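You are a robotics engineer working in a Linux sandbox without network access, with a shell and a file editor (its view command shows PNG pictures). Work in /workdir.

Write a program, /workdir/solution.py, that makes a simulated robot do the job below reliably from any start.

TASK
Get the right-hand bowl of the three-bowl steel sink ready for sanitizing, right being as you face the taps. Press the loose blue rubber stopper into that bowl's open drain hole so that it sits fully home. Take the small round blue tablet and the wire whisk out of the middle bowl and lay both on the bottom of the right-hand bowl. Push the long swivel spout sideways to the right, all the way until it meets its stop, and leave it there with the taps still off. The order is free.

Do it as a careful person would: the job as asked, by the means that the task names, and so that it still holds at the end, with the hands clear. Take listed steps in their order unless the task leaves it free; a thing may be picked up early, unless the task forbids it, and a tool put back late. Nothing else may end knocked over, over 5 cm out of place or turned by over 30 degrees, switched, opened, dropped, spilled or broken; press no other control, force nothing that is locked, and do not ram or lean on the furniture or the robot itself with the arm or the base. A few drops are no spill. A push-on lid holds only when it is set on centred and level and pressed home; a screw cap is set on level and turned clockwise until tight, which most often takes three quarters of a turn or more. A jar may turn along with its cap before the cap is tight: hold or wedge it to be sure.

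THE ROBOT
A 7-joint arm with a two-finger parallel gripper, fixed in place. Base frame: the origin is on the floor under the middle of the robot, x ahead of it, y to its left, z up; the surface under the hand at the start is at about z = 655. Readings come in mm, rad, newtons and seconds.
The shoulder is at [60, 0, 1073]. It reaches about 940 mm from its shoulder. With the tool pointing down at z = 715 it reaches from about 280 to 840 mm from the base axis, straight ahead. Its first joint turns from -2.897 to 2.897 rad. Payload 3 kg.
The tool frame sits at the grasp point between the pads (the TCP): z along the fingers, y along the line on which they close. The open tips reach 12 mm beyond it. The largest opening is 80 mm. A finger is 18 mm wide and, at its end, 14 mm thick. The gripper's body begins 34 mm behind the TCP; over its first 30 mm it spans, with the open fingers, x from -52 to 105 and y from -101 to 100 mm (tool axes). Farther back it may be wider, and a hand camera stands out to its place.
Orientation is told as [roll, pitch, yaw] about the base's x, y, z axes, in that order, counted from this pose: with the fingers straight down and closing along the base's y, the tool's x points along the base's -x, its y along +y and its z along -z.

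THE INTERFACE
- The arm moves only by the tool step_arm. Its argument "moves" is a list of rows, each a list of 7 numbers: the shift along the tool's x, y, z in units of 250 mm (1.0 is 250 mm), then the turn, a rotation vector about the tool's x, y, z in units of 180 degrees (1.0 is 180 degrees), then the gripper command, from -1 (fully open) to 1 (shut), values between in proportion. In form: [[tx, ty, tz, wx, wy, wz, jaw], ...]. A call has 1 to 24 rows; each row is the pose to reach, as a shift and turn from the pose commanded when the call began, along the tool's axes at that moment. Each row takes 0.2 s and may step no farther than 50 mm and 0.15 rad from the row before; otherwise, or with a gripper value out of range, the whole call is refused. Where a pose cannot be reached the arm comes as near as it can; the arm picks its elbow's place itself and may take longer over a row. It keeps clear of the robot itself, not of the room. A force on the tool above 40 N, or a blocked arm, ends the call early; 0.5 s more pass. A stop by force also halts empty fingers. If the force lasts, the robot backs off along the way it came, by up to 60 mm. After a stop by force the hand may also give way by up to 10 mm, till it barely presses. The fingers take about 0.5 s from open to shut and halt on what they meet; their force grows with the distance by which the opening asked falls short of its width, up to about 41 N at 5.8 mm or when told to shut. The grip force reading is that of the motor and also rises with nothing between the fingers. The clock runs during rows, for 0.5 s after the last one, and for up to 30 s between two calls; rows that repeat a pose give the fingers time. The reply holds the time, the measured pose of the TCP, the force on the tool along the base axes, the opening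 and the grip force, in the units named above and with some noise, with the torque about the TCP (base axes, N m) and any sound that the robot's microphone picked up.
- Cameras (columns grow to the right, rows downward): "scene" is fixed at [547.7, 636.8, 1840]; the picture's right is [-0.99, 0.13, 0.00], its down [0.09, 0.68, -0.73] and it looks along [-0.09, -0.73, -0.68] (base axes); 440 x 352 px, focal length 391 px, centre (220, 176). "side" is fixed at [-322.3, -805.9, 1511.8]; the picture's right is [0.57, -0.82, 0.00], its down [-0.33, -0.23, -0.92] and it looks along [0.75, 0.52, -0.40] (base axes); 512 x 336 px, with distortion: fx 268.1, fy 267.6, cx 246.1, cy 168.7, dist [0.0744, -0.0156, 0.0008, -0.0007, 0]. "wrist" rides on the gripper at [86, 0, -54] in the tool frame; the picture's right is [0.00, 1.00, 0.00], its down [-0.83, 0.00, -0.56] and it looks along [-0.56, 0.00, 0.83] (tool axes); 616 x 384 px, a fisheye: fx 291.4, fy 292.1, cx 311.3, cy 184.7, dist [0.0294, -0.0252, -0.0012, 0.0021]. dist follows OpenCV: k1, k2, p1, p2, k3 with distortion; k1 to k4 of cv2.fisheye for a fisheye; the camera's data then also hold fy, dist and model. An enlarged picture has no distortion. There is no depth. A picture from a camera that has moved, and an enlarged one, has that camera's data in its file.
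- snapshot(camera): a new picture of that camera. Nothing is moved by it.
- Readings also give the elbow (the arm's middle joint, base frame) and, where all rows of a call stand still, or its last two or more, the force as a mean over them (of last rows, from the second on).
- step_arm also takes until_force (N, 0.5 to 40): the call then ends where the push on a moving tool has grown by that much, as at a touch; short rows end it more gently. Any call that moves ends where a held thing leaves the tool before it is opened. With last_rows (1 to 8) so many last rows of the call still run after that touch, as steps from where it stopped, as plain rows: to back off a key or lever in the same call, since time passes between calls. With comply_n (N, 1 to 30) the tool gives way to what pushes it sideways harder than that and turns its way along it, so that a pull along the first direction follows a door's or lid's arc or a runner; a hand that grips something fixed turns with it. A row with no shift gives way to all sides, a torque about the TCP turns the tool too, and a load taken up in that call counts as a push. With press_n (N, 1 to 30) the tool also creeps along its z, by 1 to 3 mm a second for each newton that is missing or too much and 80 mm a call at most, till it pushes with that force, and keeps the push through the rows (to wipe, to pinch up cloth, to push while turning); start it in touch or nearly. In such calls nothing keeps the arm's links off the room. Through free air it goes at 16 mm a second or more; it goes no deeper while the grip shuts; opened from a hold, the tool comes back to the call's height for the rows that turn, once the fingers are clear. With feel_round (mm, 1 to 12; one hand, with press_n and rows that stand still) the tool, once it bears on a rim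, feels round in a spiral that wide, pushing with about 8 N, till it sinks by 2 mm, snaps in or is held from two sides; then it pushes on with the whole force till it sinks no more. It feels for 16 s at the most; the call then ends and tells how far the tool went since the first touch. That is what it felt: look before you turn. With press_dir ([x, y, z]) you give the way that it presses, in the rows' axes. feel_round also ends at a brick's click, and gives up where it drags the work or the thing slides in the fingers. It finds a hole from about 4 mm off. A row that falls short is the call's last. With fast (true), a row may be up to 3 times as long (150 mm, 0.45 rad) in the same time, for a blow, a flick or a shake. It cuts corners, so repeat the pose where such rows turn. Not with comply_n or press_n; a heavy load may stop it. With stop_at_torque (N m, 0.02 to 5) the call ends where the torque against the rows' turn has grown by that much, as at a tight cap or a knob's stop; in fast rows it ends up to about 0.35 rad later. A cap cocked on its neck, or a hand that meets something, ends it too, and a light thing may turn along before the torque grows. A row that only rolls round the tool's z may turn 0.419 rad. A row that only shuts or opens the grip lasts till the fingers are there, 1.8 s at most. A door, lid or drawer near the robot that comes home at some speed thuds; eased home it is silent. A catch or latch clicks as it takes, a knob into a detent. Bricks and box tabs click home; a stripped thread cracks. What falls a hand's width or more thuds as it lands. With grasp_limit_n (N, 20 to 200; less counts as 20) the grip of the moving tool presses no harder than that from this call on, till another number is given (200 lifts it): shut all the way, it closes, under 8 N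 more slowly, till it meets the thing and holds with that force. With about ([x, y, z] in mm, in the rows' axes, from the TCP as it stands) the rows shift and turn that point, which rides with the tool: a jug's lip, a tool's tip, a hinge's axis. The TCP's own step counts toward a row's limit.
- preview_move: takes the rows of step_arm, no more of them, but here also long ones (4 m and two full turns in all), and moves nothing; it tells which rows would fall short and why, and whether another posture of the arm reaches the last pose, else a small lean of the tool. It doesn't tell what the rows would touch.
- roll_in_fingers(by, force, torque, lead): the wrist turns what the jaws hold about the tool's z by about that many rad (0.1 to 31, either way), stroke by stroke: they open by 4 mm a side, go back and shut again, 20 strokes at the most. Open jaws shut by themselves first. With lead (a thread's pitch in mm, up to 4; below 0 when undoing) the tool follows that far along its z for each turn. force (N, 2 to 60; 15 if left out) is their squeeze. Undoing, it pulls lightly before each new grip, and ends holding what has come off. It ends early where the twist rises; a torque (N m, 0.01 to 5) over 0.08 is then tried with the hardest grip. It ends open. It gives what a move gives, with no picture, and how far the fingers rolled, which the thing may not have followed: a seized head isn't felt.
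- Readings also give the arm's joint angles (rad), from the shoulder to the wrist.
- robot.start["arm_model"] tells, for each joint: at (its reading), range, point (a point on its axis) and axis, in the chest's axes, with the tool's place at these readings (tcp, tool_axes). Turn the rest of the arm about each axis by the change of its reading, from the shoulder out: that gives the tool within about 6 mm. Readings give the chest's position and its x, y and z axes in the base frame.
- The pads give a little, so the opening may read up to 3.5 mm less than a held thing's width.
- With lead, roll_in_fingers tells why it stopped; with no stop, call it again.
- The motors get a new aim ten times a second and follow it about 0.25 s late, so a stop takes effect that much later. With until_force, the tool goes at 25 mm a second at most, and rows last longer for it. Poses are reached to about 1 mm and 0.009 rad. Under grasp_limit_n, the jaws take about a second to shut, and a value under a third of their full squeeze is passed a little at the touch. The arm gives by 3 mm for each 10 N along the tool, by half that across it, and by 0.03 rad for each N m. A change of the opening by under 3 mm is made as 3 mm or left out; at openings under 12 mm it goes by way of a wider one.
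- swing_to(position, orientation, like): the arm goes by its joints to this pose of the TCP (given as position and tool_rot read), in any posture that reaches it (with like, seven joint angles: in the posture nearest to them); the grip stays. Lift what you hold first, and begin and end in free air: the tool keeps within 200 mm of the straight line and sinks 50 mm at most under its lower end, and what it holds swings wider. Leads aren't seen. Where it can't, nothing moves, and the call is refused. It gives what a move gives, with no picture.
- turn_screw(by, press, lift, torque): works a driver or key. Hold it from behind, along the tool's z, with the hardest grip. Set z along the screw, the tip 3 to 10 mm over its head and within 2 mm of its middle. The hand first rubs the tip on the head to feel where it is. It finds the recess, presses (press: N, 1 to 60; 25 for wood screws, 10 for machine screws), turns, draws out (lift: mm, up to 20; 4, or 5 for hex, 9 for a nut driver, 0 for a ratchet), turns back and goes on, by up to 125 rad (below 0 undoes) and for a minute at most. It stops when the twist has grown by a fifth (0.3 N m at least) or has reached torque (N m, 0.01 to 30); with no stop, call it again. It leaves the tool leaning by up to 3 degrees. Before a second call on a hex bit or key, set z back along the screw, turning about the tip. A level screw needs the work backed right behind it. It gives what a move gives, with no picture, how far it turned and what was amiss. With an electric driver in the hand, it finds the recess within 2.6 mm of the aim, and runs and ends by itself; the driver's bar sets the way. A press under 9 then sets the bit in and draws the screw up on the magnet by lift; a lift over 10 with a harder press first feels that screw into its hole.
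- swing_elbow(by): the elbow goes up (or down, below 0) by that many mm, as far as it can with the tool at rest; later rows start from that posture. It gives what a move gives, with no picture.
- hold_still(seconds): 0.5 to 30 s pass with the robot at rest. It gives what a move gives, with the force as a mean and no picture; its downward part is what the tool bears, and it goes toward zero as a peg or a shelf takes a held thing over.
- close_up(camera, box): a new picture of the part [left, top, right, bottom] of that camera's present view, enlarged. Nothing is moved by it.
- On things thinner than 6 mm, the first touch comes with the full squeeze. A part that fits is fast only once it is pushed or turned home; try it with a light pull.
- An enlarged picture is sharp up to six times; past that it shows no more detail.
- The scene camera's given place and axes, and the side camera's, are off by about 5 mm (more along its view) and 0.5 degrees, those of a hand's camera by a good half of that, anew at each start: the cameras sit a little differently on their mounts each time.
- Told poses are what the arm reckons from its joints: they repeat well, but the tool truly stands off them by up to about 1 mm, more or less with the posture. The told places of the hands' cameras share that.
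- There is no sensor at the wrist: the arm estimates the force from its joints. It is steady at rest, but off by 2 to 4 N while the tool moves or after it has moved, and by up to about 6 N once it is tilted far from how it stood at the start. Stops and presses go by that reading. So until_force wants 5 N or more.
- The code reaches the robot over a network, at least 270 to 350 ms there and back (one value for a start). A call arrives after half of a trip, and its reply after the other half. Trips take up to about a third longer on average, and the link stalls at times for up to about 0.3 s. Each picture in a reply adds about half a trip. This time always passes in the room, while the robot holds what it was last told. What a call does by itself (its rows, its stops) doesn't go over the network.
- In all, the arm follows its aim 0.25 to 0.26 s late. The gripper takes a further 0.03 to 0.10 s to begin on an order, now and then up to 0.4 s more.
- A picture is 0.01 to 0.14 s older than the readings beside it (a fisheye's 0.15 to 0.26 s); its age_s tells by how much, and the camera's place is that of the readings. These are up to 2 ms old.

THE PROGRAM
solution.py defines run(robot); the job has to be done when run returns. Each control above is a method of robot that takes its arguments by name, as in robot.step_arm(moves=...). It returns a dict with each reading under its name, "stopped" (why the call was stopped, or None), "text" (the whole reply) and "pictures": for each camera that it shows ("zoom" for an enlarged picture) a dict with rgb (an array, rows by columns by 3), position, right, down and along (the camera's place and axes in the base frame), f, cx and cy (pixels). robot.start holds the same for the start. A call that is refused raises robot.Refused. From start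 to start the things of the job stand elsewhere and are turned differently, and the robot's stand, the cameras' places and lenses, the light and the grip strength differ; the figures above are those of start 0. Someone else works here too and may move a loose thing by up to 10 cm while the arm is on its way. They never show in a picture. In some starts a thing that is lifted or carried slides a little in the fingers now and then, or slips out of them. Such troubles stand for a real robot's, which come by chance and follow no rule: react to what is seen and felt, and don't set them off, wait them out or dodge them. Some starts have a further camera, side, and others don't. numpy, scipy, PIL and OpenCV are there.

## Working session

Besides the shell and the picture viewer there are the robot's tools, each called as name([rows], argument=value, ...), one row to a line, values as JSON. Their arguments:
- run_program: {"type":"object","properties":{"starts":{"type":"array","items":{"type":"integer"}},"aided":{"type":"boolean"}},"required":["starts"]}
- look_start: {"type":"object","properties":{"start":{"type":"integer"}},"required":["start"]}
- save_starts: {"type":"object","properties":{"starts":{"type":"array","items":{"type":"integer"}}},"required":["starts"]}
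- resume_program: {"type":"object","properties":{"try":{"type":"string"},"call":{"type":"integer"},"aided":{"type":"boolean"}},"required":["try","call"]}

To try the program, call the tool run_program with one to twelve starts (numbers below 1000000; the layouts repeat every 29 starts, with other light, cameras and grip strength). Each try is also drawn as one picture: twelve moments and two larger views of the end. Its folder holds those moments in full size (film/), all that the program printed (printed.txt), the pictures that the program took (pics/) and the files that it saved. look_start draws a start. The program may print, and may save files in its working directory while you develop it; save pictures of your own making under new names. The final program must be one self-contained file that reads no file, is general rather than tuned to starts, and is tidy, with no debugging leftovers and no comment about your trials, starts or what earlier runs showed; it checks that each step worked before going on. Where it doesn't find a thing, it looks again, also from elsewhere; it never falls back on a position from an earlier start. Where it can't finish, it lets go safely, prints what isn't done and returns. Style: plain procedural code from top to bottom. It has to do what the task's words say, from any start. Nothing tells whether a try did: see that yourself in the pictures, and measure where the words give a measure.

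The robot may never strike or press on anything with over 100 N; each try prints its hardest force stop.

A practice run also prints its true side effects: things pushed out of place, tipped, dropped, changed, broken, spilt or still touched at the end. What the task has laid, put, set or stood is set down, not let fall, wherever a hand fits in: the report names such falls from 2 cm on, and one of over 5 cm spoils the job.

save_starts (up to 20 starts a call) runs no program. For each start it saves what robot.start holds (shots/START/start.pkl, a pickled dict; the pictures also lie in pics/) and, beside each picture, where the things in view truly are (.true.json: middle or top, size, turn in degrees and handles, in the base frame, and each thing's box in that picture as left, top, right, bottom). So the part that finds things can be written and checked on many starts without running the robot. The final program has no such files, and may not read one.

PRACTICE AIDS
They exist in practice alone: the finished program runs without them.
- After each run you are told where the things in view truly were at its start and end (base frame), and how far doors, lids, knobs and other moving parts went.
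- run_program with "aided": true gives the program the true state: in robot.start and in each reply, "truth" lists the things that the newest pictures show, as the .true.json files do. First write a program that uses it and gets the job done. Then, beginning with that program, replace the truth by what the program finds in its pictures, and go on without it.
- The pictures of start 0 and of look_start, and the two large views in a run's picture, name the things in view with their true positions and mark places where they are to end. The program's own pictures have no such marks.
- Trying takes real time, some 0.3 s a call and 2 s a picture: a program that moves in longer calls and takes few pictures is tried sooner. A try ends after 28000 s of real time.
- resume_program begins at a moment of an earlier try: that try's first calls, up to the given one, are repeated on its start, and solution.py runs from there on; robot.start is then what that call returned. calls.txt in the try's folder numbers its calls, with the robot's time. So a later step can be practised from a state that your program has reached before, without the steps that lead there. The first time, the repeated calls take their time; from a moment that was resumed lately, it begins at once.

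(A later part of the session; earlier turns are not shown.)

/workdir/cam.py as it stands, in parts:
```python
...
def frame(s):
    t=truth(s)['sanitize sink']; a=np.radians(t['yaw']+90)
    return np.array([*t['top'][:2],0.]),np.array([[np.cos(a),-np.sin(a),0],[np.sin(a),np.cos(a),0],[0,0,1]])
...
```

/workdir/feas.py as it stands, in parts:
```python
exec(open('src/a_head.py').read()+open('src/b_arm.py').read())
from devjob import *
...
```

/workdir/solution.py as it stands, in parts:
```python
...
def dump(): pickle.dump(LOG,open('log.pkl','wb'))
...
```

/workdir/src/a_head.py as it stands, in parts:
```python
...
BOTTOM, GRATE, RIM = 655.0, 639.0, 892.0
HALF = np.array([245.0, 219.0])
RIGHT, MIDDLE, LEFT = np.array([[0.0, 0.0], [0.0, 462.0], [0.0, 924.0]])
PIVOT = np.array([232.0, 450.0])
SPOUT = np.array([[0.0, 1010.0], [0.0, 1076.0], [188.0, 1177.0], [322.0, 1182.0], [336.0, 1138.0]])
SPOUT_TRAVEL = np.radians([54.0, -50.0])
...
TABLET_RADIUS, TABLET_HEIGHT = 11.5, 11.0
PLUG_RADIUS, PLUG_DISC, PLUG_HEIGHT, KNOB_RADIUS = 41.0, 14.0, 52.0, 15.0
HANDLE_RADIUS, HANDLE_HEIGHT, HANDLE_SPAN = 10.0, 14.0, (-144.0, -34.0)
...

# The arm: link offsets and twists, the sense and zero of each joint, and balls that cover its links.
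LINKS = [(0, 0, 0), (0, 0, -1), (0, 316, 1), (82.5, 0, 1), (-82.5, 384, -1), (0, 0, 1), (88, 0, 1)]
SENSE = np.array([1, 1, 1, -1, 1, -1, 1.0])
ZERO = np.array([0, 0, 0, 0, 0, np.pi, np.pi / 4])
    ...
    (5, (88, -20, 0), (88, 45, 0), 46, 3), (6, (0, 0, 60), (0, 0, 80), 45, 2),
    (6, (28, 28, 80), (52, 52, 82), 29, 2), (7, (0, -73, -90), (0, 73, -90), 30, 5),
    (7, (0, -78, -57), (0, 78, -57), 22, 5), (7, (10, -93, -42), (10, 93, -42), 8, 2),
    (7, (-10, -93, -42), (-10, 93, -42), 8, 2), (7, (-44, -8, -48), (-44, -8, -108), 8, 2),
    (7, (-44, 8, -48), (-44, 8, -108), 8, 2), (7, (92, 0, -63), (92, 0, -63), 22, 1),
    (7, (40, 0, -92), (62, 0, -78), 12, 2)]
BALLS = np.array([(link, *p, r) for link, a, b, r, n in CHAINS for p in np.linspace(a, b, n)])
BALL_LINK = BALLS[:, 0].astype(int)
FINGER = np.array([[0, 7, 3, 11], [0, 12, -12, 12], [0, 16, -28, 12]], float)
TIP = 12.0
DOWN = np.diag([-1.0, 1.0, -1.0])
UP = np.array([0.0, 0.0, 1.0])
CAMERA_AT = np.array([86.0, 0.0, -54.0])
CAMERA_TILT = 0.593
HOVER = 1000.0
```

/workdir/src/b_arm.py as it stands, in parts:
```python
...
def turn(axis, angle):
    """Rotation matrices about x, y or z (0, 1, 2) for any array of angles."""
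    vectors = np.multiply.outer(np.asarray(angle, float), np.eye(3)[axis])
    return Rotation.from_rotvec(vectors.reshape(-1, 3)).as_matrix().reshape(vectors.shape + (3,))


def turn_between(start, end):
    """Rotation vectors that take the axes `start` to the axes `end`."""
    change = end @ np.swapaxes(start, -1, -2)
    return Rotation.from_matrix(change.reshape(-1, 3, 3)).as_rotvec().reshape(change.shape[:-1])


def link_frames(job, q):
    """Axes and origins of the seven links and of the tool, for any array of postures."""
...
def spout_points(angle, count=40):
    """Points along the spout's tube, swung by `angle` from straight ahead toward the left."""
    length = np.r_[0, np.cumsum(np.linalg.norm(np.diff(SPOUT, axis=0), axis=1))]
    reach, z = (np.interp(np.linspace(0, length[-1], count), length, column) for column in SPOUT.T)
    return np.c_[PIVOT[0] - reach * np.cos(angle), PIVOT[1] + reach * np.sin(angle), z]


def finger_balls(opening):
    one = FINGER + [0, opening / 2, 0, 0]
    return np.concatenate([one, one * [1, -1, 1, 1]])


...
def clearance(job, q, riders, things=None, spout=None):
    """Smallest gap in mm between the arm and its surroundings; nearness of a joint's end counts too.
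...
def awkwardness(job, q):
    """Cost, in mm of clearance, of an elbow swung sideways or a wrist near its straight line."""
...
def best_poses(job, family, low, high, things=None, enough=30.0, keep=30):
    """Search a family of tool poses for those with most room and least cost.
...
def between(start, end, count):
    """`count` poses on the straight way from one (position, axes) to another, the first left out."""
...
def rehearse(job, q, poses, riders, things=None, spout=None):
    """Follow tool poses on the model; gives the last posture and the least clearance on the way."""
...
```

View /workdir/v/a.png

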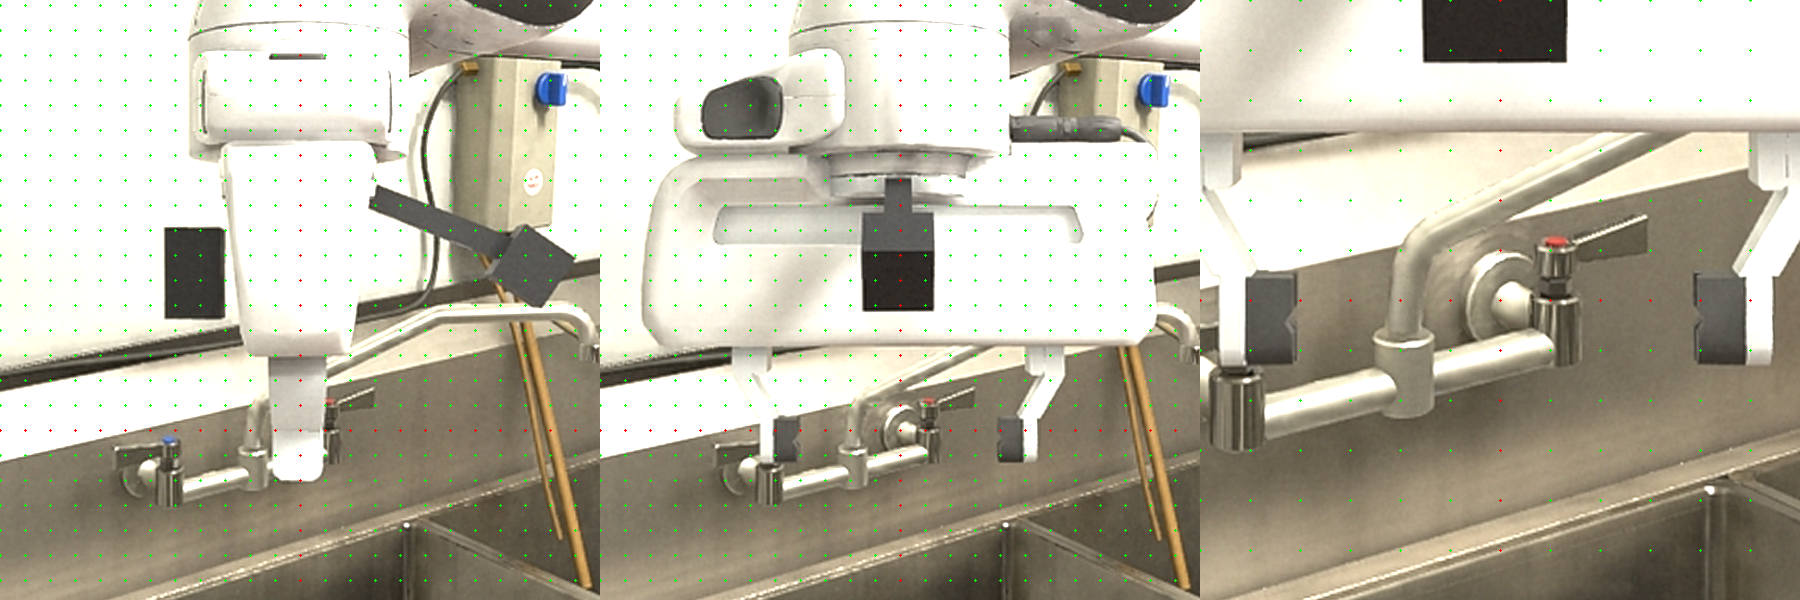

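View /workdir/v/b.png

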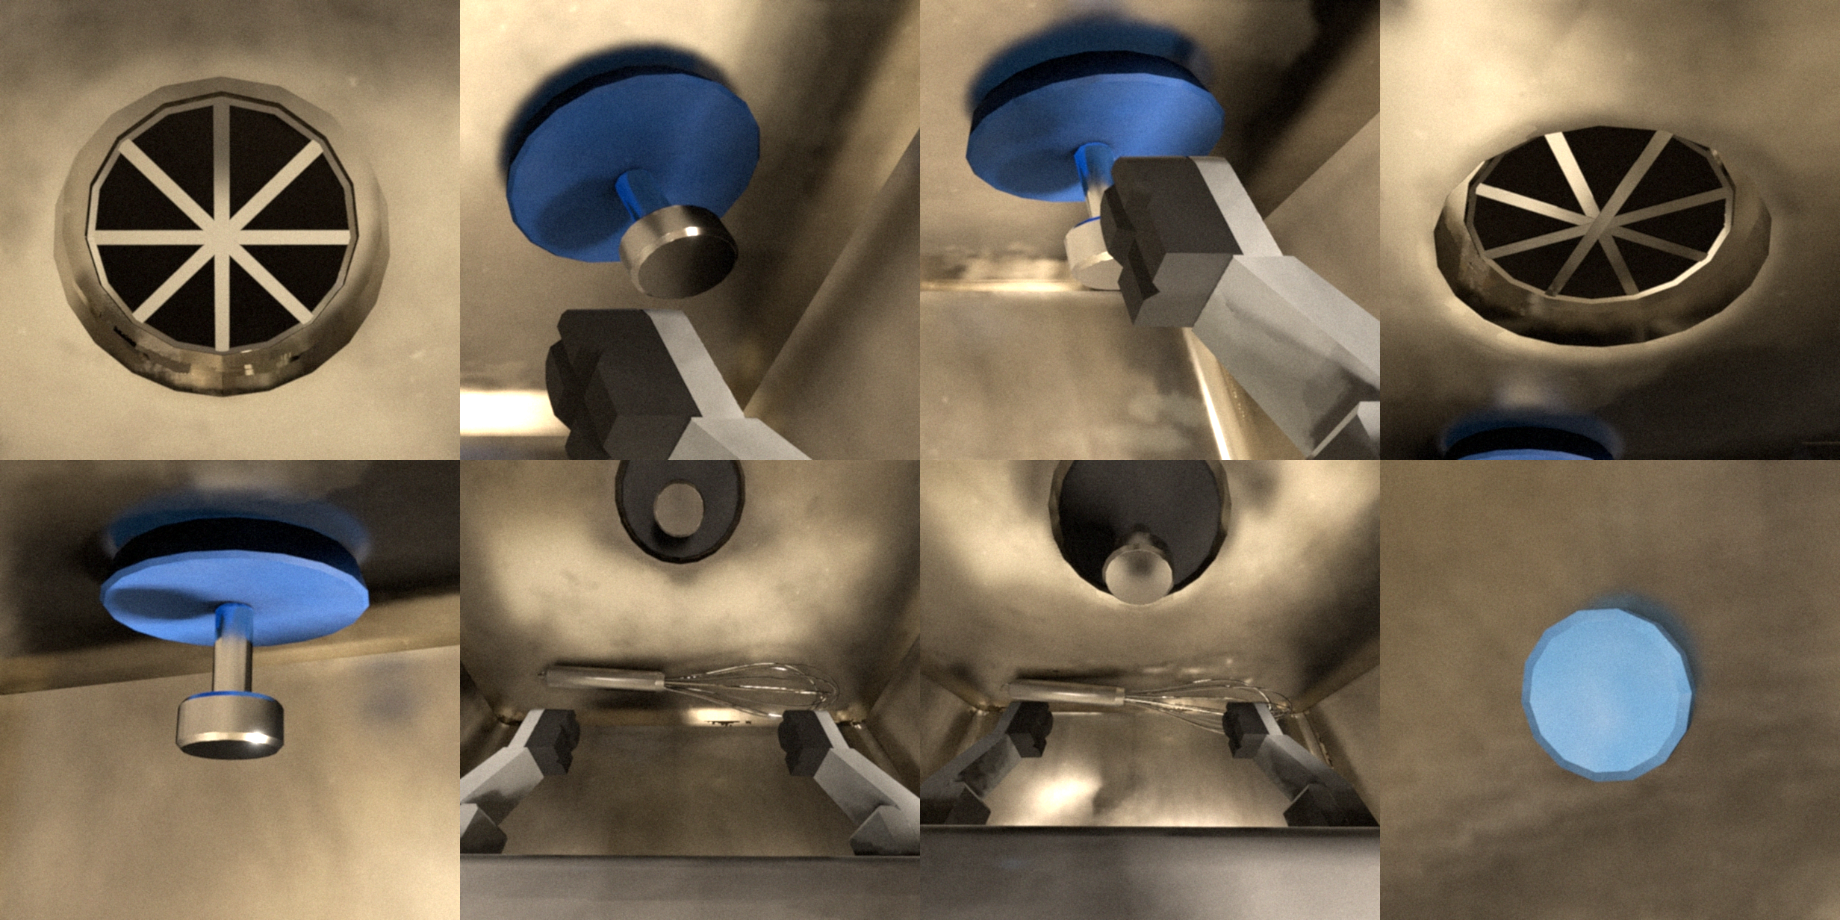

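```bash
cd /workdir && python3 - <<'E'
s=open('src/a_head.py').read()
a=s.index("    (6, (28, 28, 80)"); b=s.index("BALLS = ")
s=s[:a]+'''    (6, (28, 28, 80), (52, 52, 82), 29, 2), (7, (0, -73, -90), (0, 73, -90), 30, 5),
    (7, (0, -78, -57), (0, 78, -57), 22, 5), (7, (10, -93, -42), (10, 93, -42), 8, 2),
    (7, (-10, -93, -42), (-10, 93, -42), 8, 2), (7, (-50, -10, -47), (-50, -10, -79), 2, 2),
    (7, (-50, 10, -47), (-50, 10, -79), 2, 2), (7, (96, -11, -50), (108, -11, -68), 1, 2),
    (7, (96, 11, -50), (108, 11, -68), 1, 2), (7, (93, 0, -66), (93, 0, -66), 16, 1),
    (7, (40, 0, -88), (64, 0, -79), 10, 2)]
'''+s[b:]
s=s.replace("FINGER = np.array([[0, 7, 3, 11], [0, 12, -12, 12], [0, 16, -28, 12]], float)\nTIP = 12.0\n","FINGER = np.array([[0, 7, 4, 11], [0, 13, -12, 12], [0, 18, -27, 12]], float)\nTIP, PAD_MIDDLE, PAD_HALF_WIDTH, FINGER_THICKNESS, WIDE = 12.0, 4.0, 9.0, 14.0, 80.0\n")
open('src/a_head.py','w').write(s)
E
cat > src/c_move.py <<'E'


# ---------------------------------------------------------------- moving

class Setback(Exception):
    """A step did not go as planned; the caller backs out and looks again."""


def note(job, reply):
    """Keep the readings of a move, with the tool's pose in the sink's frame."""
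    job.reply = reply
    job.q = np.array(reply["joint angles"], float)
    job.position = (np.array(reply["position"]) - job.origin) @ job.axes
    job.tool = job.axes.T @ Rotation.from_euler("xyz", reply["tool_rot"]).as_matrix() @ DOWN
    return reply


def step_through(job, poses, **options):
    """Send tool poses as rows, in as many calls as it takes; False if a call was cut short."""
    for first in range(0, len(poses), 24):
        rows = [[*((position - job.position) @ job.tool / 250), *(turn_between(job.tool, axes) @ job.tool / np.pi),
                 1 - 2 * job.opening / WIDE] for position, axes in poses[first:first + 24]]
        if note(job, job.robot.step_arm(moves=np.round(rows, 6).tolist(), **options))["stopped"]:
            return False
    return True


def poses_along(start, corners, pace):
    """Poses at most `pace` mm apart on the straight ways from `start` through the corner poses."""
    poses = []
    for corner in corners:
        length = max(np.linalg.norm(corner[0] - start[0]), 300 * np.linalg.norm(turn_between(start[1], corner[1])))
        poses += between(start, corner, max(1, int(np.ceil(length / pace))))
        start = corner
    return poses


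def move(job, corners, pace=28.0, **options):
    """Go straight through the corner poses, `pace` mm to a row; False if it was cut short."""
    return step_through(job, poses_along((job.position, job.tool), corners, pace), **options)


def set_fingers(job, opening, **options):
    """Open or shut the fingers where the tool stands; gives the opening that they reach."""
    job.opening = opening
    step_through(job, [(job.position, job.tool)] * 3, **options)
    return job.reply["opening"]


def riders_now(job):
    return np.concatenate([finger_balls(job.reply["opening"]), job.load])


def travel(job, target):
    """Swing by the joints to a posture above the sink, by way of another one if that gives more room."""
    riders = riders_now(job)

    def room_between(a, b):
        part = np.linspace(0, 1, 25)[:, None, None]
        return clearance(job, a + part * (b - a), riders).min(0)

    def above_sink(n):
        return n[:, :3], turn(2, n[:, 3]) @ turn(1, n[:, 4]) @ DOWN, riders, 10 * np.abs(n[:, 4])

    route = [target]
    wanted = min(30, clearance(job, np.array([job.q, target]), riders).min() - 3)
    direct = room_between(job.q[None], target[None])[0]
    if direct < wanted:
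        stops = best_poses(job, above_sink, [-260, 0, HOVER, -4, -0.3], [0, 520, 1300, 4, 0.3], enough=45, keep=40).q
        stops = np.concatenate([stops, (job.q + target) / 2 + job.random.normal(0, 0.2, (120, 7))])
        room = np.minimum(room_between(job.q[None], stops), room_between(stops, target[None]))
        length = np.linalg.norm(stops - job.q, axis=1) + np.linalg.norm(stops - target, axis=1)
        best = np.argmax(np.minimum(room, wanted) - 2 * length)
        if max(room[best], direct) < min(8, wanted):
            raise Setback("no clear way above the sink")
        if room[best] > direct:
            route.insert(0, stops[best])
    for goal in route:
        start = job.q
        points = link_frames(job, np.linspace(start, goal, 10))[1][:, 7]
        length = np.linalg.norm(np.diff(points, axis=0), axis=1).sum()
        count = int(max(length / 350, np.abs(goal - start).max() / 2.0)) + 1
        for q in np.linspace(start, goal, count + 1)[1:]:
            frames, points = link_frames(job, q)
            angles = Rotation.from_matrix(job.axes @ frames[7] @ DOWN).as_euler("xyz")
            reply = job.robot.swing_to(position=(job.axes @ points[7] + job.origin).tolist(),
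                                       orientation=angles.tolist(), like=q.tolist())
            if note(job, reply)["stopped"] or np.abs(job.q - q).max() > 0.3:
                raise Setback(f"a swing fell short ({reply['stopped']})")


def plan_way(job, goals, things=None, lift=70.0, variants=10):
    """Choose one of the goal poses and a way from it up out of its bowl.

    Gives the goal, the corner poses from the goal upward, the posture at the top and the room on the way.
    """
    pick = np.repeat(np.arange(len(goals.q)), variants)
    start, riders = (goals.position[pick], goals.axes[pick]), goals.riders[pick]
    free = np.array([-70.0, 0.0, 0.0]) + np.where(start[0][:, 1:2] > MIDDLE[1] / 2, [0, MIDDLE[1] - 40, 0], [0, 30, 0])
    inward = (free - start[0]) * [1, 1, 0]
    upright = turn_between(start[1], Rotation.from_rotvec(np.cross(UP, start[1][:, :, 2])).as_matrix() @ start[1])
    shift, level, higher = job.random.uniform(0, 1, (3, len(pick), 1)) * (np.arange(len(pick)) % variants > 0)[:, None]
    corners = [start, (start[0] + lift * UP, start[1])]
    for height, part in ((np.maximum(850, start[0][:, 2:] + lift), 0.7), (HOVER + 60 * higher, 1.0)):
        position = start[0] * [1, 1, 0] + part * shift * inward + np.maximum(height, corners[1][0][:, 2:]) * UP
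        corners.append((position, Rotation.from_rotvec(part * level * upright).as_matrix() @ start[1]))
    q, low = rehearse(job, goals.q[pick], between(corners[0], corners[1], 3), riders, things)
    q, high = rehearse(job, q, between(corners[1], corners[2], 6) + between(corners[2], corners[3], 7), riders, things)
    low = np.minimum(low, goals.room[pick])
    score = np.minimum(np.minimum(low, high), 30) + 0.4 * np.minimum(high, 35) - goals.cost[pick] - shift[:, 0] - level[:, 0]
    best = int(np.argmax(score))
    return SimpleNamespace(corners=[(p[best], axes[best]) for p, axes in corners], top=q[best], q=goals.q[pick[best]],
                           numbers=goals.numbers[pick[best]], riders=riders[best], room=min(low[best], high[best]),
                           high_room=high[best], things=things)


def go_down(job, way, opening=None):
    """Travel to the top of a planned way and follow it down to the corner just above its goal."""
    if way.room < 3:
        raise Setback("no room for the hand there")
    travel(job, way.top)
    if opening is not None:
        job.opening = opening
    job.way_out = way.corners[2:]
    guard = {} if way.high_room > 18 else {"until_force": 12}
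    if not move(job, way.corners[:0:-1], **guard):
        raise Setback(f"stopped on the way down ({job.reply['stopped']})")


def go_up(job, lift=70.0):
    """Rise out of the bowl from where the tool stands, with whatever it holds."""
    if job.position[2] > HOVER - 25:
        return
    here = SimpleNamespace(q=job.q[None], position=job.position[None], axes=job.tool[None], numbers=np.zeros((1, 1)),
                           riders=riders_now(job)[None], room=np.array([30.0]), cost=np.zeros(1))
    way = plan_way(job, here, lift=lift, variants=60)
    guard = {} if way.high_room > 18 else {"until_force": 15}
    if not (move(job, way.corners[1:2], pace=12) and move(job, way.corners[2:], pace=22, **guard)):
        raise Setback(f"stopped on the way up ({job.reply['stopped']})")
E
cat > src/d_see.py <<'E'


# ---------------------------------------------------------------- cameras

def in_sink_frame(job, picture, mount=None):
    """A picture with its camera's place and axes in the sink's frame; `mount` corrects the hand camera."""
    axes = np.stack([picture["right"], picture["down"], picture["along"]], 1)
    place = np.array(picture["position"], float)
    if mount is not None:
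        place = place + axes @ mount[:3]
        axes = axes @ Rotation.from_rotvec(mount[3:] / 1000).as_matrix()
    return dict(picture, place=(place - job.origin) @ job.axes, axes=job.axes.T @ axes, source=picture)


def project(view, points):
    """Pixels of points; those that the lens does not see fall far outside the picture."""
    x, y, z = np.moveaxis((points - view["place"]) @ view["axes"], -1, 0)
    k = view.get("dist", np.zeros(5))
    if view.get("model") == "fisheye":
        radius = np.hypot(x, y) + 1e-9
        angle = np.arctan2(radius, z)
        scale = angle * np.polyval([k[3], k[2], k[1], k[0], 1], angle ** 2) / radius
        a, b, seen = x * scale, y * scale, angle < 1.0
    else:
        a, b = x / np.maximum(z, 1), y / np.maximum(z, 1)
        square = a * a + b * b
        scale, seen = np.polyval([k[4], k[1], k[0], 1], square), (z > 1) & (square < 2.2)
        a, b = (a * scale + 2 * k[2] * a * b + k[3] * (square + 2 * a * a),
                b * scale + k[2] * (square + 2 * b * b) + 2 * k[3] * a * b)
    pixels = np.stack([view["f"] * a + view["cx"], view.get("fy", view["f"]) * b + view["cy"]], -1)
    return np.where(seen[..., None], pixels, -1e4)


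def sample(view, image, points):
    """An image's values at a grid of points, and which of these lie inside the picture."""
    pixels = project(view, points).astype(np.float32)
    inside = ((pixels >= 1) & (pixels <= np.array(image.shape[1::-1]) - 2)).all(-1)
    return cv2.remap(image, pixels, None, cv2.INTER_LINEAR), inside


def enlarge(job, centre, half, height=BOTTOM):
    """An enlarged picture from the hand camera of a level patch around `centre`."""
    lens = job.robot.start["pictures"]["wrist"]
    axes = job.tool @ turn(1, -CAMERA_TILT) @ turn(2, np.pi / 2)
    view = dict(lens, place=job.position + job.tool @ CAMERA_AT, axes=axes)
    steps = np.linspace(-1, 1, 9)
    patch = np.array([[*(centre + half * np.array([a, b])), height] for a in steps for b in steps])
    pixels = project(view, patch)
    pixels = np.clip(pixels[pixels[:, 0] > -1e3], [110, 0], np.array(lens["rgb"].shape[1::-1]) - [110, 25])
    if len(pixels) == 0 or np.ptp(pixels, axis=0).min() < 10:
        raise Setback("the place is out of the camera's view")
    box = [int(x) for x in (*pixels.min(0), *pixels.max(0))]
    view = in_sink_frame(job, job.robot.close_up(camera="wrist", box=box)["pictures"]["zoom"], job.mount)
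    hand = np.concatenate([finger_balls(job.reply["opening"]), BALLS[BALL_LINK == 7, 1:][5:10]])
    view["hand"] = np.c_[job.position + hand[:, :3] @ job.tool.T, hand[:, 3] + 4]
    return view


def camera_poses(job, target, low, high, yaw=None):
    """Postures from which the hand camera looks down at `target` from a place between low and high."""
    def family(n):
        aim = target - n[:, :3]
        lean = np.cross(-UP, aim / np.linalg.norm(aim, axis=1, keepdims=True))
        axes = Rotation.from_rotvec(lean).as_matrix() @ turn(2, n[:, 3]) @ turn(1, CAMERA_TILT - 0.13) @ DOWN
        cost = np.linalg.norm(n[:, :3] - (np.array(low) + high) / 2, axis=1) / 10 + 3 * np.abs(np.sin(2 * n[:, 3]))
        if yaw is not None:
            cost = cost + 20 * (1 - np.cos(n[:, 3] - yaw))
        return n[:, :3] - axes @ CAMERA_AT, axes, finger_balls(WIDE), cost
    return best_poses(job, family, [*low, -4], [*high, 4], enough=40)


def go_look(job, target, low, high, yaw=None):
    """Take the hand camera to look at `target`; gives the yaw that it looks with."""
    go_up(job)
    poses = camera_poses(job, target, low, high, yaw)
    best = np.argmax(np.minimum(poses.room, 40) - poses.cost - 2 * np.abs(poses.q - job.q).max(1))
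    if poses.room[best] < 10:
        raise Setback("no place to look from")
    travel(job, poses.q[best])
    set_fingers(job, WIDE)
    return poses.numbers[best, 3]


def survey(job, bowl, yaw=None):
    """A picture of the whole bottom of a bowl from above."""
    job.yaw = go_look(job, np.array([*bowl, BOTTOM]), [-130, bowl[1] - 70, 1110], [50, bowl[1] + 70, 1210], yaw)
    return enlarge(job, bowl, HALF)
E
cat > src/f_work.py <<'E'


# ---------------------------------------------------------------- the things as obstacles

def heading(angle):
    return np.stack([np.cos(angle), np.sin(angle)], -1)


def plug_balls(centre, foot):
    rim = np.c_[centre + 32 * heading(np.arange(8) * np.pi / 4), np.full((8, 2), [foot + 6, 10])]
    return np.concatenate([rim, [[*centre, foot + 26, 8], [*centre, foot + 38, 18]]])


def whisk_balls(whisk):
    along, height, radius = (np.interp(np.linspace(WHISK[0, 0], WHISK[-1, 0], 14), WHISK[:, 0], c) for c in WHISK.T)
    return np.c_[whisk.centre + along[:, None] * heading(whisk.angle), BOTTOM + height, radius]


def obstacles(job, but):
    """Balls for all that lies in the bowls, save the thing named."""
    balls = [plug_balls(MIDDLE, GRATE)]
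    if job.plug is not None and but != "plug":
        balls.append(plug_balls(job.plug.centre, GRATE if job.seated else BOTTOM))
    if job.tablet is not None and but != "tablet":
        balls.append([[*job.tablet.centre, BOTTOM + 2, 13]])
    if job.whisk is not None and but != "whisk":
        balls.append(whisk_balls(job.whisk))
    return np.concatenate(balls)


def in_tool_frame(job, balls):
    return np.c_[(balls[:, :3] - job.position) @ job.tool, balls[:, 3]]


def bowl_of(thing):
    return RIGHT if thing.centre[1] < MIDDLE[1] / 2 else MIDDLE


# ---------------------------------------------------------------- taking and setting down

def hand_axes(yaw, pitch, roll=0.0):
    return turn(2, yaw) @ turn(0, roll) @ turn(1, pitch) @ DOWN


def tip_drop(axes, opening):
    """How far the lowest corner of the fingers lies below the TCP."""
    return np.abs(axes[..., 2, :]) @ np.array([PAD_HALF_WIDTH, opening / 2 + FINGER_THICKNESS, TIP])


def plug_grips(job):
    def family(n):
        axes = hand_axes(n[:, 0], n[:, 1])
        position = np.array([*job.plug.centre, BOTTOM + PLUG_HEIGHT - 7]) - PAD_MIDDLE * axes[:, :, 2]
        return position, axes, finger_balls(56), 25 * np.abs(n[:, 1])
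    return best_poses(job, family, [-4, -0.7], [4, 0.7], obstacles(job, "plug"))


def tablet_grips(job):
    def family(n):
        axes = hand_axes(n[:, 0], n[:, 1])
        position = np.array([*job.tablet.centre, 0]) - (TIP - 2) * axes[:, :, 2] + 5 * np.sin(n[:, 1:2]) * axes[:, :, 0]
        position[:, 2] = BOTTOM + 1.2 + tip_drop(axes, 0)
        return position, axes, finger_balls(48), 25 * np.abs(n[:, 1])
    return best_poses(job, family, [-4, -0.6], [4, 0.6], obstacles(job, "tablet"))


def whisk_grips(job):
    def family(n):
        axes = hand_axes(job.whisk.angle + np.pi * (n[:, 0] > 0), n[:, 1], n[:, 2])
        middle = np.c_[job.whisk.centre + n[:, 3:4] * heading(job.whisk.angle), BOTTOM + np.interp(n[:, 3], *WHISK.T[:2])]
        position = middle - PAD_MIDDLE * axes[:, :, 2]
        position[:, 2] = np.maximum(position[:, 2], BOTTOM + 1.5 + tip_drop(axes, 44))
        return position, axes, finger_balls(44), 25 * np.abs(n[:, 1]) + 50 * np.abs(n[:, 2]) + np.abs(n[:, 3] + 55) / 3
    return best_poses(job, family, [-1, -0.5, -0.2, -100], [1, 0.5, 0.2, -47], obstacles(job, "whisk"))


def come_over(job, name, way, opening):
    """Go down to just above a thing and look at it again; gives the goal, set right by what is seen."""
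    go_down(job, way, opening)
    planned = getattr(job, name)
    seen = look_closely(job, name)
    setattr(job, name, seen)
    if seen is None:
        raise Setback(f"the {name} is no longer there")
    spin = turn(2, (seen.angle - planned.angle + np.pi) % (2 * np.pi) - np.pi)
    position = np.array([*seen.centre, 0]) + spin @ (way.corners[0][0] - [*planned.centre, 0])
    goal = position, spin @ way.corners[0][1]
    corners = [(position + 35 * UP, goal[1]), goal]
    room = rehearse(job, job.q, poses_along((job.position, job.tool), corners, 20), way.riders, way.things)[1]
    if np.linalg.norm(position - way.corners[0][0]) > 25 or room < min(8, way.room - 5):
        raise Setback(f"the {name} has moved")
    if not move(job, corners[:1], pace=12, until_force=10):
        raise Setback(f"met something above the {name}")
    return goal


def lower(job, goal, slack=3.0):
    """Ease down to the goal; a touch is taken for arrival when it comes within `slack` of it."""
    touched = not move(job, [goal], pace=3, until_force=7)
    if job.position[2] > goal[0][2] + slack:
        raise Setback("met something on the way down")
    if touched:
        move(job, [(job.position + 1.5 * UP, job.tool)])


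def grip(job, name, width, force):
    """Shut the fingers on a thing and check by their opening that they have it."""
    opening = set_fingers(job, 0.0, grasp_limit_n=force)
    if abs(opening - width + 1.5) > 5:
        raise Setback(f"the fingers missed the {name} (opening {opening:.0f} mm)")
    job.held = opening


def check_hold(job, name):
    if job.reply["opening"] < job.held - 5:
        raise Setback(f"the {name} slipped out")


def let_go(job, opening):
    set_fingers(job, opening)
    job.load, job.held = np.zeros((0, 4)), None


def plan_rest(job, name):
    """A way to a free place on the right-hand bowl's bottom for what the hand has just gripped there."""
    height, held, riders = job.position[2], job.tool, np.concatenate([finger_balls(44), job.load])

    def family(n):
        return np.c_[n[:, :2], np.full(len(n), height)], turn(2, n[:, 2]) @ held, riders, np.hypot(*n[:, :2].T) / 30

    things = obstacles(job, name)
    return plan_way(job, best_poses(job, family, [-170, -150, -4], [170, 150, 4], things), things)


def carry_over(job, name):
    """Lift what the hand has gripped over the divider and set it down in the right-hand bowl."""
    way = plan_rest(job, name)
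    if way.room < 8:
        raise Setback(f"no free place for the {name}")
    setattr(job, name, None)
    go_up(job)
    check_hold(job, name)
    go_down(job, way)
    check_hold(job, name)
    position, axes = way.corners[0]
    move(job, [(position + 25 * UP, axes)], pace=10, until_force=7)
    check_hold(job, name)
    move(job, [(position - 0.3 * UP, axes)], pace=2.5, until_force=7)
    check_hold(job, name)
    let_go(job, 44)


def move_tablet(job):
    things = obstacles(job, "tablet")
    lower(job, come_over(job, "tablet", plan_way(job, tablet_grips(job), things), 48))
    grip(job, "tablet", 2 * TABLET_RADIUS, 200)
    job.load = in_tool_frame(job, np.array([[*job.tablet.centre, BOTTOM + 5, TABLET_RADIUS]]))
    carry_over(job, "tablet")


def rake_whisk(job):
    """Draw the whisk away from a wall with the shut fingers set behind its neck."""
    whisk, bowl = job.whisk, bowl_of(job.whisk)
    along = heading(whisk.angle)
    across = np.array([-along[1], along[0]])
    across *= np.sign(across @ (bowl - whisk.centre))
    things = obstacles(job, "whisk")

    def family(n):
        axes = hand_axes(n[:, 0], n[:, 1])
        spread = np.abs(axes[:, :2, :2].transpose(0, 2, 1) @ across) @ [PAD_HALF_WIDTH, FINGER_THICKNESS]
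        behind = np.interp(n[:, 2], WHISK[:, 0], WHISK[:, 2]) + spread + 4
        tip = whisk.centre + n[:, 2:3] * along - behind[:, None] * across
        position = np.c_[tip - TIP * axes[:, :2, 2], BOTTOM + 5 + tip_drop(axes, 0)]
        return position, axes, finger_balls(0), 10 * np.abs(n[:, 1]) + np.abs(n[:, 2] + 45) / 6

    way = plan_way(job, best_poses(job, family, [-4, -0.65, -90], [4, 0.65, 30], things, enough=20), things)
    goal = come_over(job, "whisk", way, 0.0)
    lower(job, goal)
    gap = across @ (bowl - job.whisk.centre - way.numbers[2] * along)
    draw = np.array([*across, 0]) * np.clip(gap - 80, 30, 110)
    job.whisk = None
    move(job, [(goal[0] + draw, goal[1])], pace=5, until_force=8)
    move(job, [(job.position - 4 * np.array([*across, 0]), job.tool)])


def move_whisk(job):
    way = plan_way(job, whisk_grips(job), obstacles(job, "whisk"))
    if way.room < 10:
        return rake_whisk(job)
    lower(job, come_over(job, "whisk", way, 44))
    grip(job, "whisk", 2 * HANDLE_RADIUS, 200)
    job.load = in_tool_frame(job, whisk_balls(job.whisk))
    carry_over(job, "whisk")


def place_plug(job):
    """Take the stopper by its knob, carry it low over the bottom and lower it into the drain."""
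    things = obstacles(job, "plug")
    lower(job, come_over(job, "plug", plan_way(job, plug_grips(job), things), 56))
    grip(job, "plug", 2 * KNOB_RADIUS, 200)
    job.load = in_tool_frame(job, plug_balls(job.plug.centre, BOTTOM))
    knob = np.array([*job.plug.centre, 0])
    job.plug = None
    spins = turn(2, np.linspace(-2, 2, 21))
    raised = job.position + 12 * UP, job.tool
    over = spins @ (raised[0] - knob) + [*RIGHT, 0], spins @ job.tool
    start = np.tile(raised[0], (21, 1)), np.tile(job.tool, (21, 1, 1))
    poses = between(start, over, 12) + between(over, (over[0] - 28 * UP, over[1]), 2)
    room = rehearse(job, np.tile(job.q, (21, 1)), poses, riders_now(job), things)[1]
    best = np.argmax(np.minimum(room, 25) - 3 * np.abs(np.linspace(-2, 2, 21)))
    if room[best] < 3:
        raise Setback("no clear way to the drain")
    position, axes = over[0][best], over[1][best]
    if not move(job, [raised, (position, axes)], pace=12):
        raise Setback(f"stopped on the way to the drain ({job.reply['stopped']})")
    check_hold(job, "plug")
    move(job, [(position - 27 * UP, axes)], pace=2, until_force=8)
    let_go(job, 56)


def press_plug(job):
    """Press on the knob with the shut fingers; the depth that they reach tells whether it is home."""
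    def family(n):
        axes = hand_axes(n[:, 0], n[:, 1])
        tip = np.array([*RIGHT, GRATE + PLUG_HEIGHT]) - TIP * axes[:, :, 2]
        return tip + PAD_HALF_WIDTH * np.tanh(20 * n[:, 1:2]) * axes[:, :, 0], axes, finger_balls(0), 60 * np.abs(n[:, 1])

    things = obstacles(job, "plug")
    way = plan_way(job, best_poses(job, family, [-4, -0.6], [4, 0.6], things, enough=20), things)
    go_down(job, way, 0.0)
    position, axes = way.corners[0]
    move(job, [(position + 22 * UP, axes)], pace=12)
    move(job, [(position - 3 * UP, axes)], pace=2, until_force=7)
    move(job, [(position - 14 * UP, axes)], pace=1, until_force=25)
    proud = job.position[2] - position[2]
    job.seated = proud < 1.5


# ---------------------------------------------------------------- the spout

def push_spout(job):
    """Push the spout's level stretch with the side of the shut fingers, round to its right-hand stop."""
    def pose(n, angle):
        spin = turn(2, -n[:, 3] * (angle - first) - first)
        axes = spin @ hand_axes(n[:, 0], n[:, 1])
        tip = np.c_[PIVOT + n[:, 2:3] * [-np.cos(angle), np.sin(angle)], np.full(len(n), SPOUT[3, 1] - 14)]
        return tip - TIP * axes[:, :, 2], axes

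    first, last = job.spout[0] + 0.15, SPOUT_TRAVEL[1]
    tube = np.c_[spout_points(job.spout[0]), np.full(40, 10.0)]

    def family(n):
        return *pose(n, first), finger_balls(0), 25 * np.abs(n[:, 1]) + np.abs(n[:, 2] - 265) / 5

    known, job.spout = job.spout, [np.pi]
    try:
        goals = best_poses(job, family, [-4, -0.9, 230, 0], [4, 0.9, 305, 1], np.c_[tube[:, :3], tube[:, 3] - 8], keep=60)
    finally:
        job.spout = known
    q, room = goals.q, goals.room
    for angle in np.linspace(first, last, 22)[1:]:
        pushed = np.c_[spout_points(min(angle - 0.08, known[0])), np.full(40, 6.0)]
        q, gap = rehearse(job, q, [pose(goals.numbers, angle)], finger_balls(0), spout=pushed)
        room = np.minimum(room, gap)
    goals.room = room
    goals.cost = goals.cost + awkwardness(job, q)
    best = np.argmax(np.minimum(room, 20) - goals.cost)
    print('spout plan', goals.numbers[best].round(2), room[best])
    n = goals.numbers[best:best + 1]

    def at(angle):
        position, axes = pose(n, angle)
        return position[0], axes[0]

    above = at(first)[0] + 60 * UP, at(first)[1]
    top = rehearse(job, goals.q[best], between(at(first), above, 3), finger_balls(0))[0]
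    go_up(job)
    set_fingers(job, 0.0)
    travel(job, top)
    if not move(job, [above, at(first)], pace=5, until_force=8):
        raise Setback("met something beside the spout")
    job.spout = list(np.linspace(last, known[0], 12))

    def angle_now():
        tip = job.position + TIP * job.tool[:, 2]
        return np.arctan2(tip[1] - PIVOT[1], PIVOT[0] - tip[0])

    for a in np.arange(first, last + 0.2, -0.15):
        step_through(job, [at(x) for x in np.linspace(a, a - 0.15, 9)[1:]])
        print('push', np.degrees(angle_now()).round(1), job.position.round(), job.reply['ft_force'], job.reply['stopped'])
    for _ in range(3):
        step_through(job, [at(x) for x in np.arange(angle_now(), last, -0.005)[1:]], until_force=10)
        print('end', np.degrees(angle_now()).round(1), job.position.round(), job.reply['ft_force'], job.reply['stopped'])
    back = at(angle_now() + 0.06)
    move(job, [back, (back[0] + 60 * UP, back[1])], pace=10)
    job.spout = [last]
E
cat > src/z_aided.py <<'E'


import pickle, time, traceback
PICS=[]
def tr(job,name,reply=None):
    for t in job.truth:
        if t['name']==name and not (name=='sink stopper' and ((np.array(t['centre'])-job.origin)@job.axes)[1]>300):
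            c=(np.array(t['centre'])-job.origin)@job.axes
            return SimpleNamespace(centre=c[:2],z=c[2],tilt=t['tilt'],angle=np.radians(t['yaw'])-np.arctan2(job.axes[1,0],job.axes[0,0]) if name=='whisk' else 0.0)
NAMES={'plug':'sink stopper','tablet':'sanitizer tablet','whisk':'whisk'}
class Spy:
    def __init__(s,robot,job): s.r=robot; s.start=robot.start; s.job=job; s.Refused=robot.Refused
    def __getattr__(s,k):
        def f(**kw):
            r=getattr(s.r,k)(**kw)
            if r.get('pictures'): s.job.truth=r.get('truth',[])
            if 'position' in r and (r['stopped'] or 'sound' in r['text'] or 'reach' in r['text']):
                print('   !',k,r['time'],r['stopped'],r['position'],r['ft_force'],[l for l in r['text'].split('\n')[1:] if l.split(':')[0] not in ('position','tool_rot','ft_force','wrist_torque','grasp_force','joint angles','elbow','chest position','chest axes') and 'allow' not in l])
            return r
        return f
_enlarge=enlarge
def enlarge(job,*a,**k):
    v=_enlarge(job,*a,**k); PICS.append(dict(view=v,truth=job.truth,origin=job.origin,axes=job.axes,centre=a[0],half=a[1],opening=job.reply['opening'])); return v
def look_closely(job,name):
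    t=getattr(job,name); enlarge(job,t.centre,{'plug':70,'tablet':45,'whisk':160}[name]); return tr(job,NAMES[name])
def look_at(job,bowl):
    survey(job,bowl)
    for n in NAMES:
        t=tr(job,NAMES[n])
        if t is not None: setattr(job,n,t); print('   ',n,t.centre.round(),round(t.z),t.tilt,round(np.degrees(t.angle))%360)
def run(robot):
    start=robot.start; m=start['arm_model']
    job=SimpleNamespace(shoulder=np.array(start['chest position'])+m['point'][0],limits=np.array(m['range']),random=np.random.default_rng(0),spout=[np.radians(47)],
        opening=WIDE,load=np.zeros((0,4)),held=None,mount=np.zeros(6),plug=None,tablet=None,whisk=None,seated=False,truth=start['truth'])
    job.robot=Spy(robot,job)
    t=[t for t in start['truth'] if t['name']=='sanitize sink'][0]
    job.origin=np.array([*t['top'][:2],0.]); job.axes=turn(2,np.radians(t['yaw']+90)); note(job,start)
    def do(f,*a):
        t0=time.process_time()
        try: f(job,*a); print(f.__name__,'ok t=',job.reply['time'],'cpu',round(time.process_time()-t0,1),job.position.round(1),job.reply['opening'])
        except (Setback,robot.Refused) as e:
            print(f.__name__,'FAILED',e,job.position.round(1)); let_go(job,56)
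    try:
        do(look_at,RIGHT); y=job.yaw; do(look_at,MIDDLE)
        go_look(job,np.array([0,231,BOTTOM]),[-130,200,1150],[50,260,1250],y+np.pi); enlarge(job,RIGHT,70,GRATE); enlarge(job,MIDDLE,70)
        do(place_plug); do(look_at,RIGHT); do(press_plug); do(look_at,RIGHT)
        for i in range(4):
            do(look_at,MIDDLE)
            if job.whisk is None or job.whisk.centre[1]<231: break
            do(move_whisk)
            if job.position[1]<231: do(look_at,RIGHT)
        for i in range(2):
            if job.tablet is None or job.tablet.centre[1]<231: break
            do(move_tablet); do(look_at,RIGHT)
        do(push_spout)
    finally:
        pickle.dump(PICS,open('pics.pkl','wb'))
E
python3 - <<'E'
s=open('/workdir/src/a_head.py').read()
a=s.index('WHISK = '); b=s.index('\n\n# The arm')
s=s[:a]+'''# Along the whisk from its middle: distance, height of its axis as it lies, and radius.
WHISK = np.array([[-134, 11, 10], [-40, 16, 10], [0, 19, 12], [40, 22, 21], [80, 26, 28], [118, 27, 26]], float)'''+s[b:]
open('/workdir/src/a_head.py','w').write(s)
E
cat src/a_head.py src/b_arm.py src/c_move.py src/d_see.py src/f_work.py src/z_aided.py > solution.py
```

```text
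(no output)
```

run_program(starts=[4], aided=true)

```text
start 4: the program ran to its end; ended at 246 s after 106 calls; force stops 0; side effects: none; picture: runs/007_start4/film.png
truly, at the start (base frame, mm): sink stopper middle [739.0, -501.0, 681.0], turned 170.0 degrees; sanitize sink drain top [556.0, -462.0, 639.0], turned -90.0 degrees; sanitizer tablet middle [456.0, 1.0, 660.0], turned 105.0 degrees; sanitize sink top [556.0, -462.0, 655.0], turned -90.0 degrees; whisk middle [634.0, 74.0, 682.0], turned -90.0 degrees; sink spout middle [672.0, 111.0, 1142.0], turned to -45.0 degrees (shut -52.0, open 52.0)
truly, at the end (base frame, mm): sink stopper middle [739.0, -500.0, 681.0], turned 170.0 degrees; sanitize sink drain top [556.0, -462.0, 639.0], turned -90.0 degrees; sanitizer tablet middle [592.0, -506.0, 660.0], turned 107.0 degrees; sanitize sink top [556.0, -462.0, 655.0], turned -90.0 degrees; whisk middle [515.0, -493.0, 682.0], turned -147.0 degrees; sink spout middle [679.0, -143.0, 1142.0], turned to 52.0 degrees (shut -52.0, open 52.0); cold tap middle [788.0, -133.0, 1057.0], turned to 0.0 degrees (shut 0.0, open 90.0); hot tap middle [788.0, 108.0, 1057.0], turned to 0.0 degrees (shut 0.0, open 90.0)
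truly, parts that move: sink spout turns from -52 (shut) to 52 (open) degrees: -45 at the start, -45 to 52 on the way, 52 at the end; presoak button slides from 0 (shut) to 4 (open) mm: -0 at the start, -0 to -0 on the way, -0 at the end; cold tap turns from 0 (shut) to 90 (open) degrees: 0 at the start, 0 to 0 on the way, 0 at the end; hot tap turns from 0 (shut) to 90 (open) degrees: 0 at the start, 0 to 0 on the way, 0 at the end; pot soap knob turns from 0 (shut) to 90 (open) degrees: 0 at the start, 0 to 0 on the way, 0 at the end
k [-41. -31.] 682 0 213
look_at ok t= 192.4 cpu 0.4 [ -35.6  -50.6 1074. ] 80.0
spout plan [  1.57   0.   264.47   0.49] 30.445860740479212
push 47.4 [  53.  644. 1181.] [7.1, 1.0, -1.0] None
push 38.4 [  25.  614. 1180.] [8.7, 0.9, 2.0] None
push 29.8 [   2.  582. 1180.] [5.8, 2.7, -0.8] None
push 21.4 [ -15.  547. 1180.] [5.4, 5.7, -0.1] None
push 12.7 [ -27.  508. 1180.] [4.5, 5.6, 0.8] None
push 4.2 [ -32.  470. 1180.] [2.4, 6.7, 2.0] None
push -4.6 [ -32.  429. 1180.] [2.3, 4.2, 1.8] None
push -13.1 [ -26.  390. 1180.] [4.1, 7.1, -0.8] None
push -21.7 [ -14.  352. 1180.] [2.4, 6.3, 4.3] None
push -30.4 [   3.  316. 1180.] [-0.3, 7.9, 4.0] None
push -38.9 [  26.  283. 1180.] [-1.7, 3.9, 1.9] None
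   ! step_arm 240.2 stopped in row 24: the force on the tool changed by as much as was asked; the commanded pose now lies on the row's line, as far along as the tool got [599.4, -198.3, 1179.9] [-1.2, 2.5, -0.2] ['opening: 0.0', "stopped in row 24: the force on the tool changed by as much as was asked; the commanded pose now lies on the row's line, as far along as the tool got"]
end -44.6 [  43.  264. 1180.] [-1.2, 2.5, -0.2] stopped in row 24: the force on the tool changed by as much as was asked; the commanded pose now lies on the row's line, as far along as the tool got
   ! step_arm 242.0 stopped in row 4: the force on the tool changed by as much as was asked; the commanded pose now lies on the row's line, as far along as the tool got [599.4, -198.4, 1180.0] [-1.5, 1.8, -0.5] ['opening: 0.0', "stopped in row 4: the force on the tool changed by as much as was asked; the commanded pose now lies on the row's line, as far along as the tool got"]
end -44.7 [  43.  264. 1180.] [-1.5, 1.8, -0.5] stopped in row 4: the force on the tool changed by as much as was asked; the commanded pose now lies on the row's line, as far along as the tool got
   ! step_arm 243.4 stopped in row 3: the force on the tool changed by as much as was asked; the commanded pose now lies on the row's line, as far along as the tool got [599.1, -198.6, 1179.4] [-1.2, 0.8, 0.2] ['opening: 0.0', "stopped in row 3: the force on the tool changed by as much as was asked; the commanded pose now lies on the row's line, as far along as the tool got"]
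end -44.7 [  43.  263. 1179.] [-1.2, 0.8, 0.2] stopped in row 3: the force on the tool changed by as much as was asked; the commanded pose now lies on the row's line, as far along as the tool got
push_spout ok t= 245.9 cpu 1.9 [  33.6  276.1 1238.9] 0.0
```

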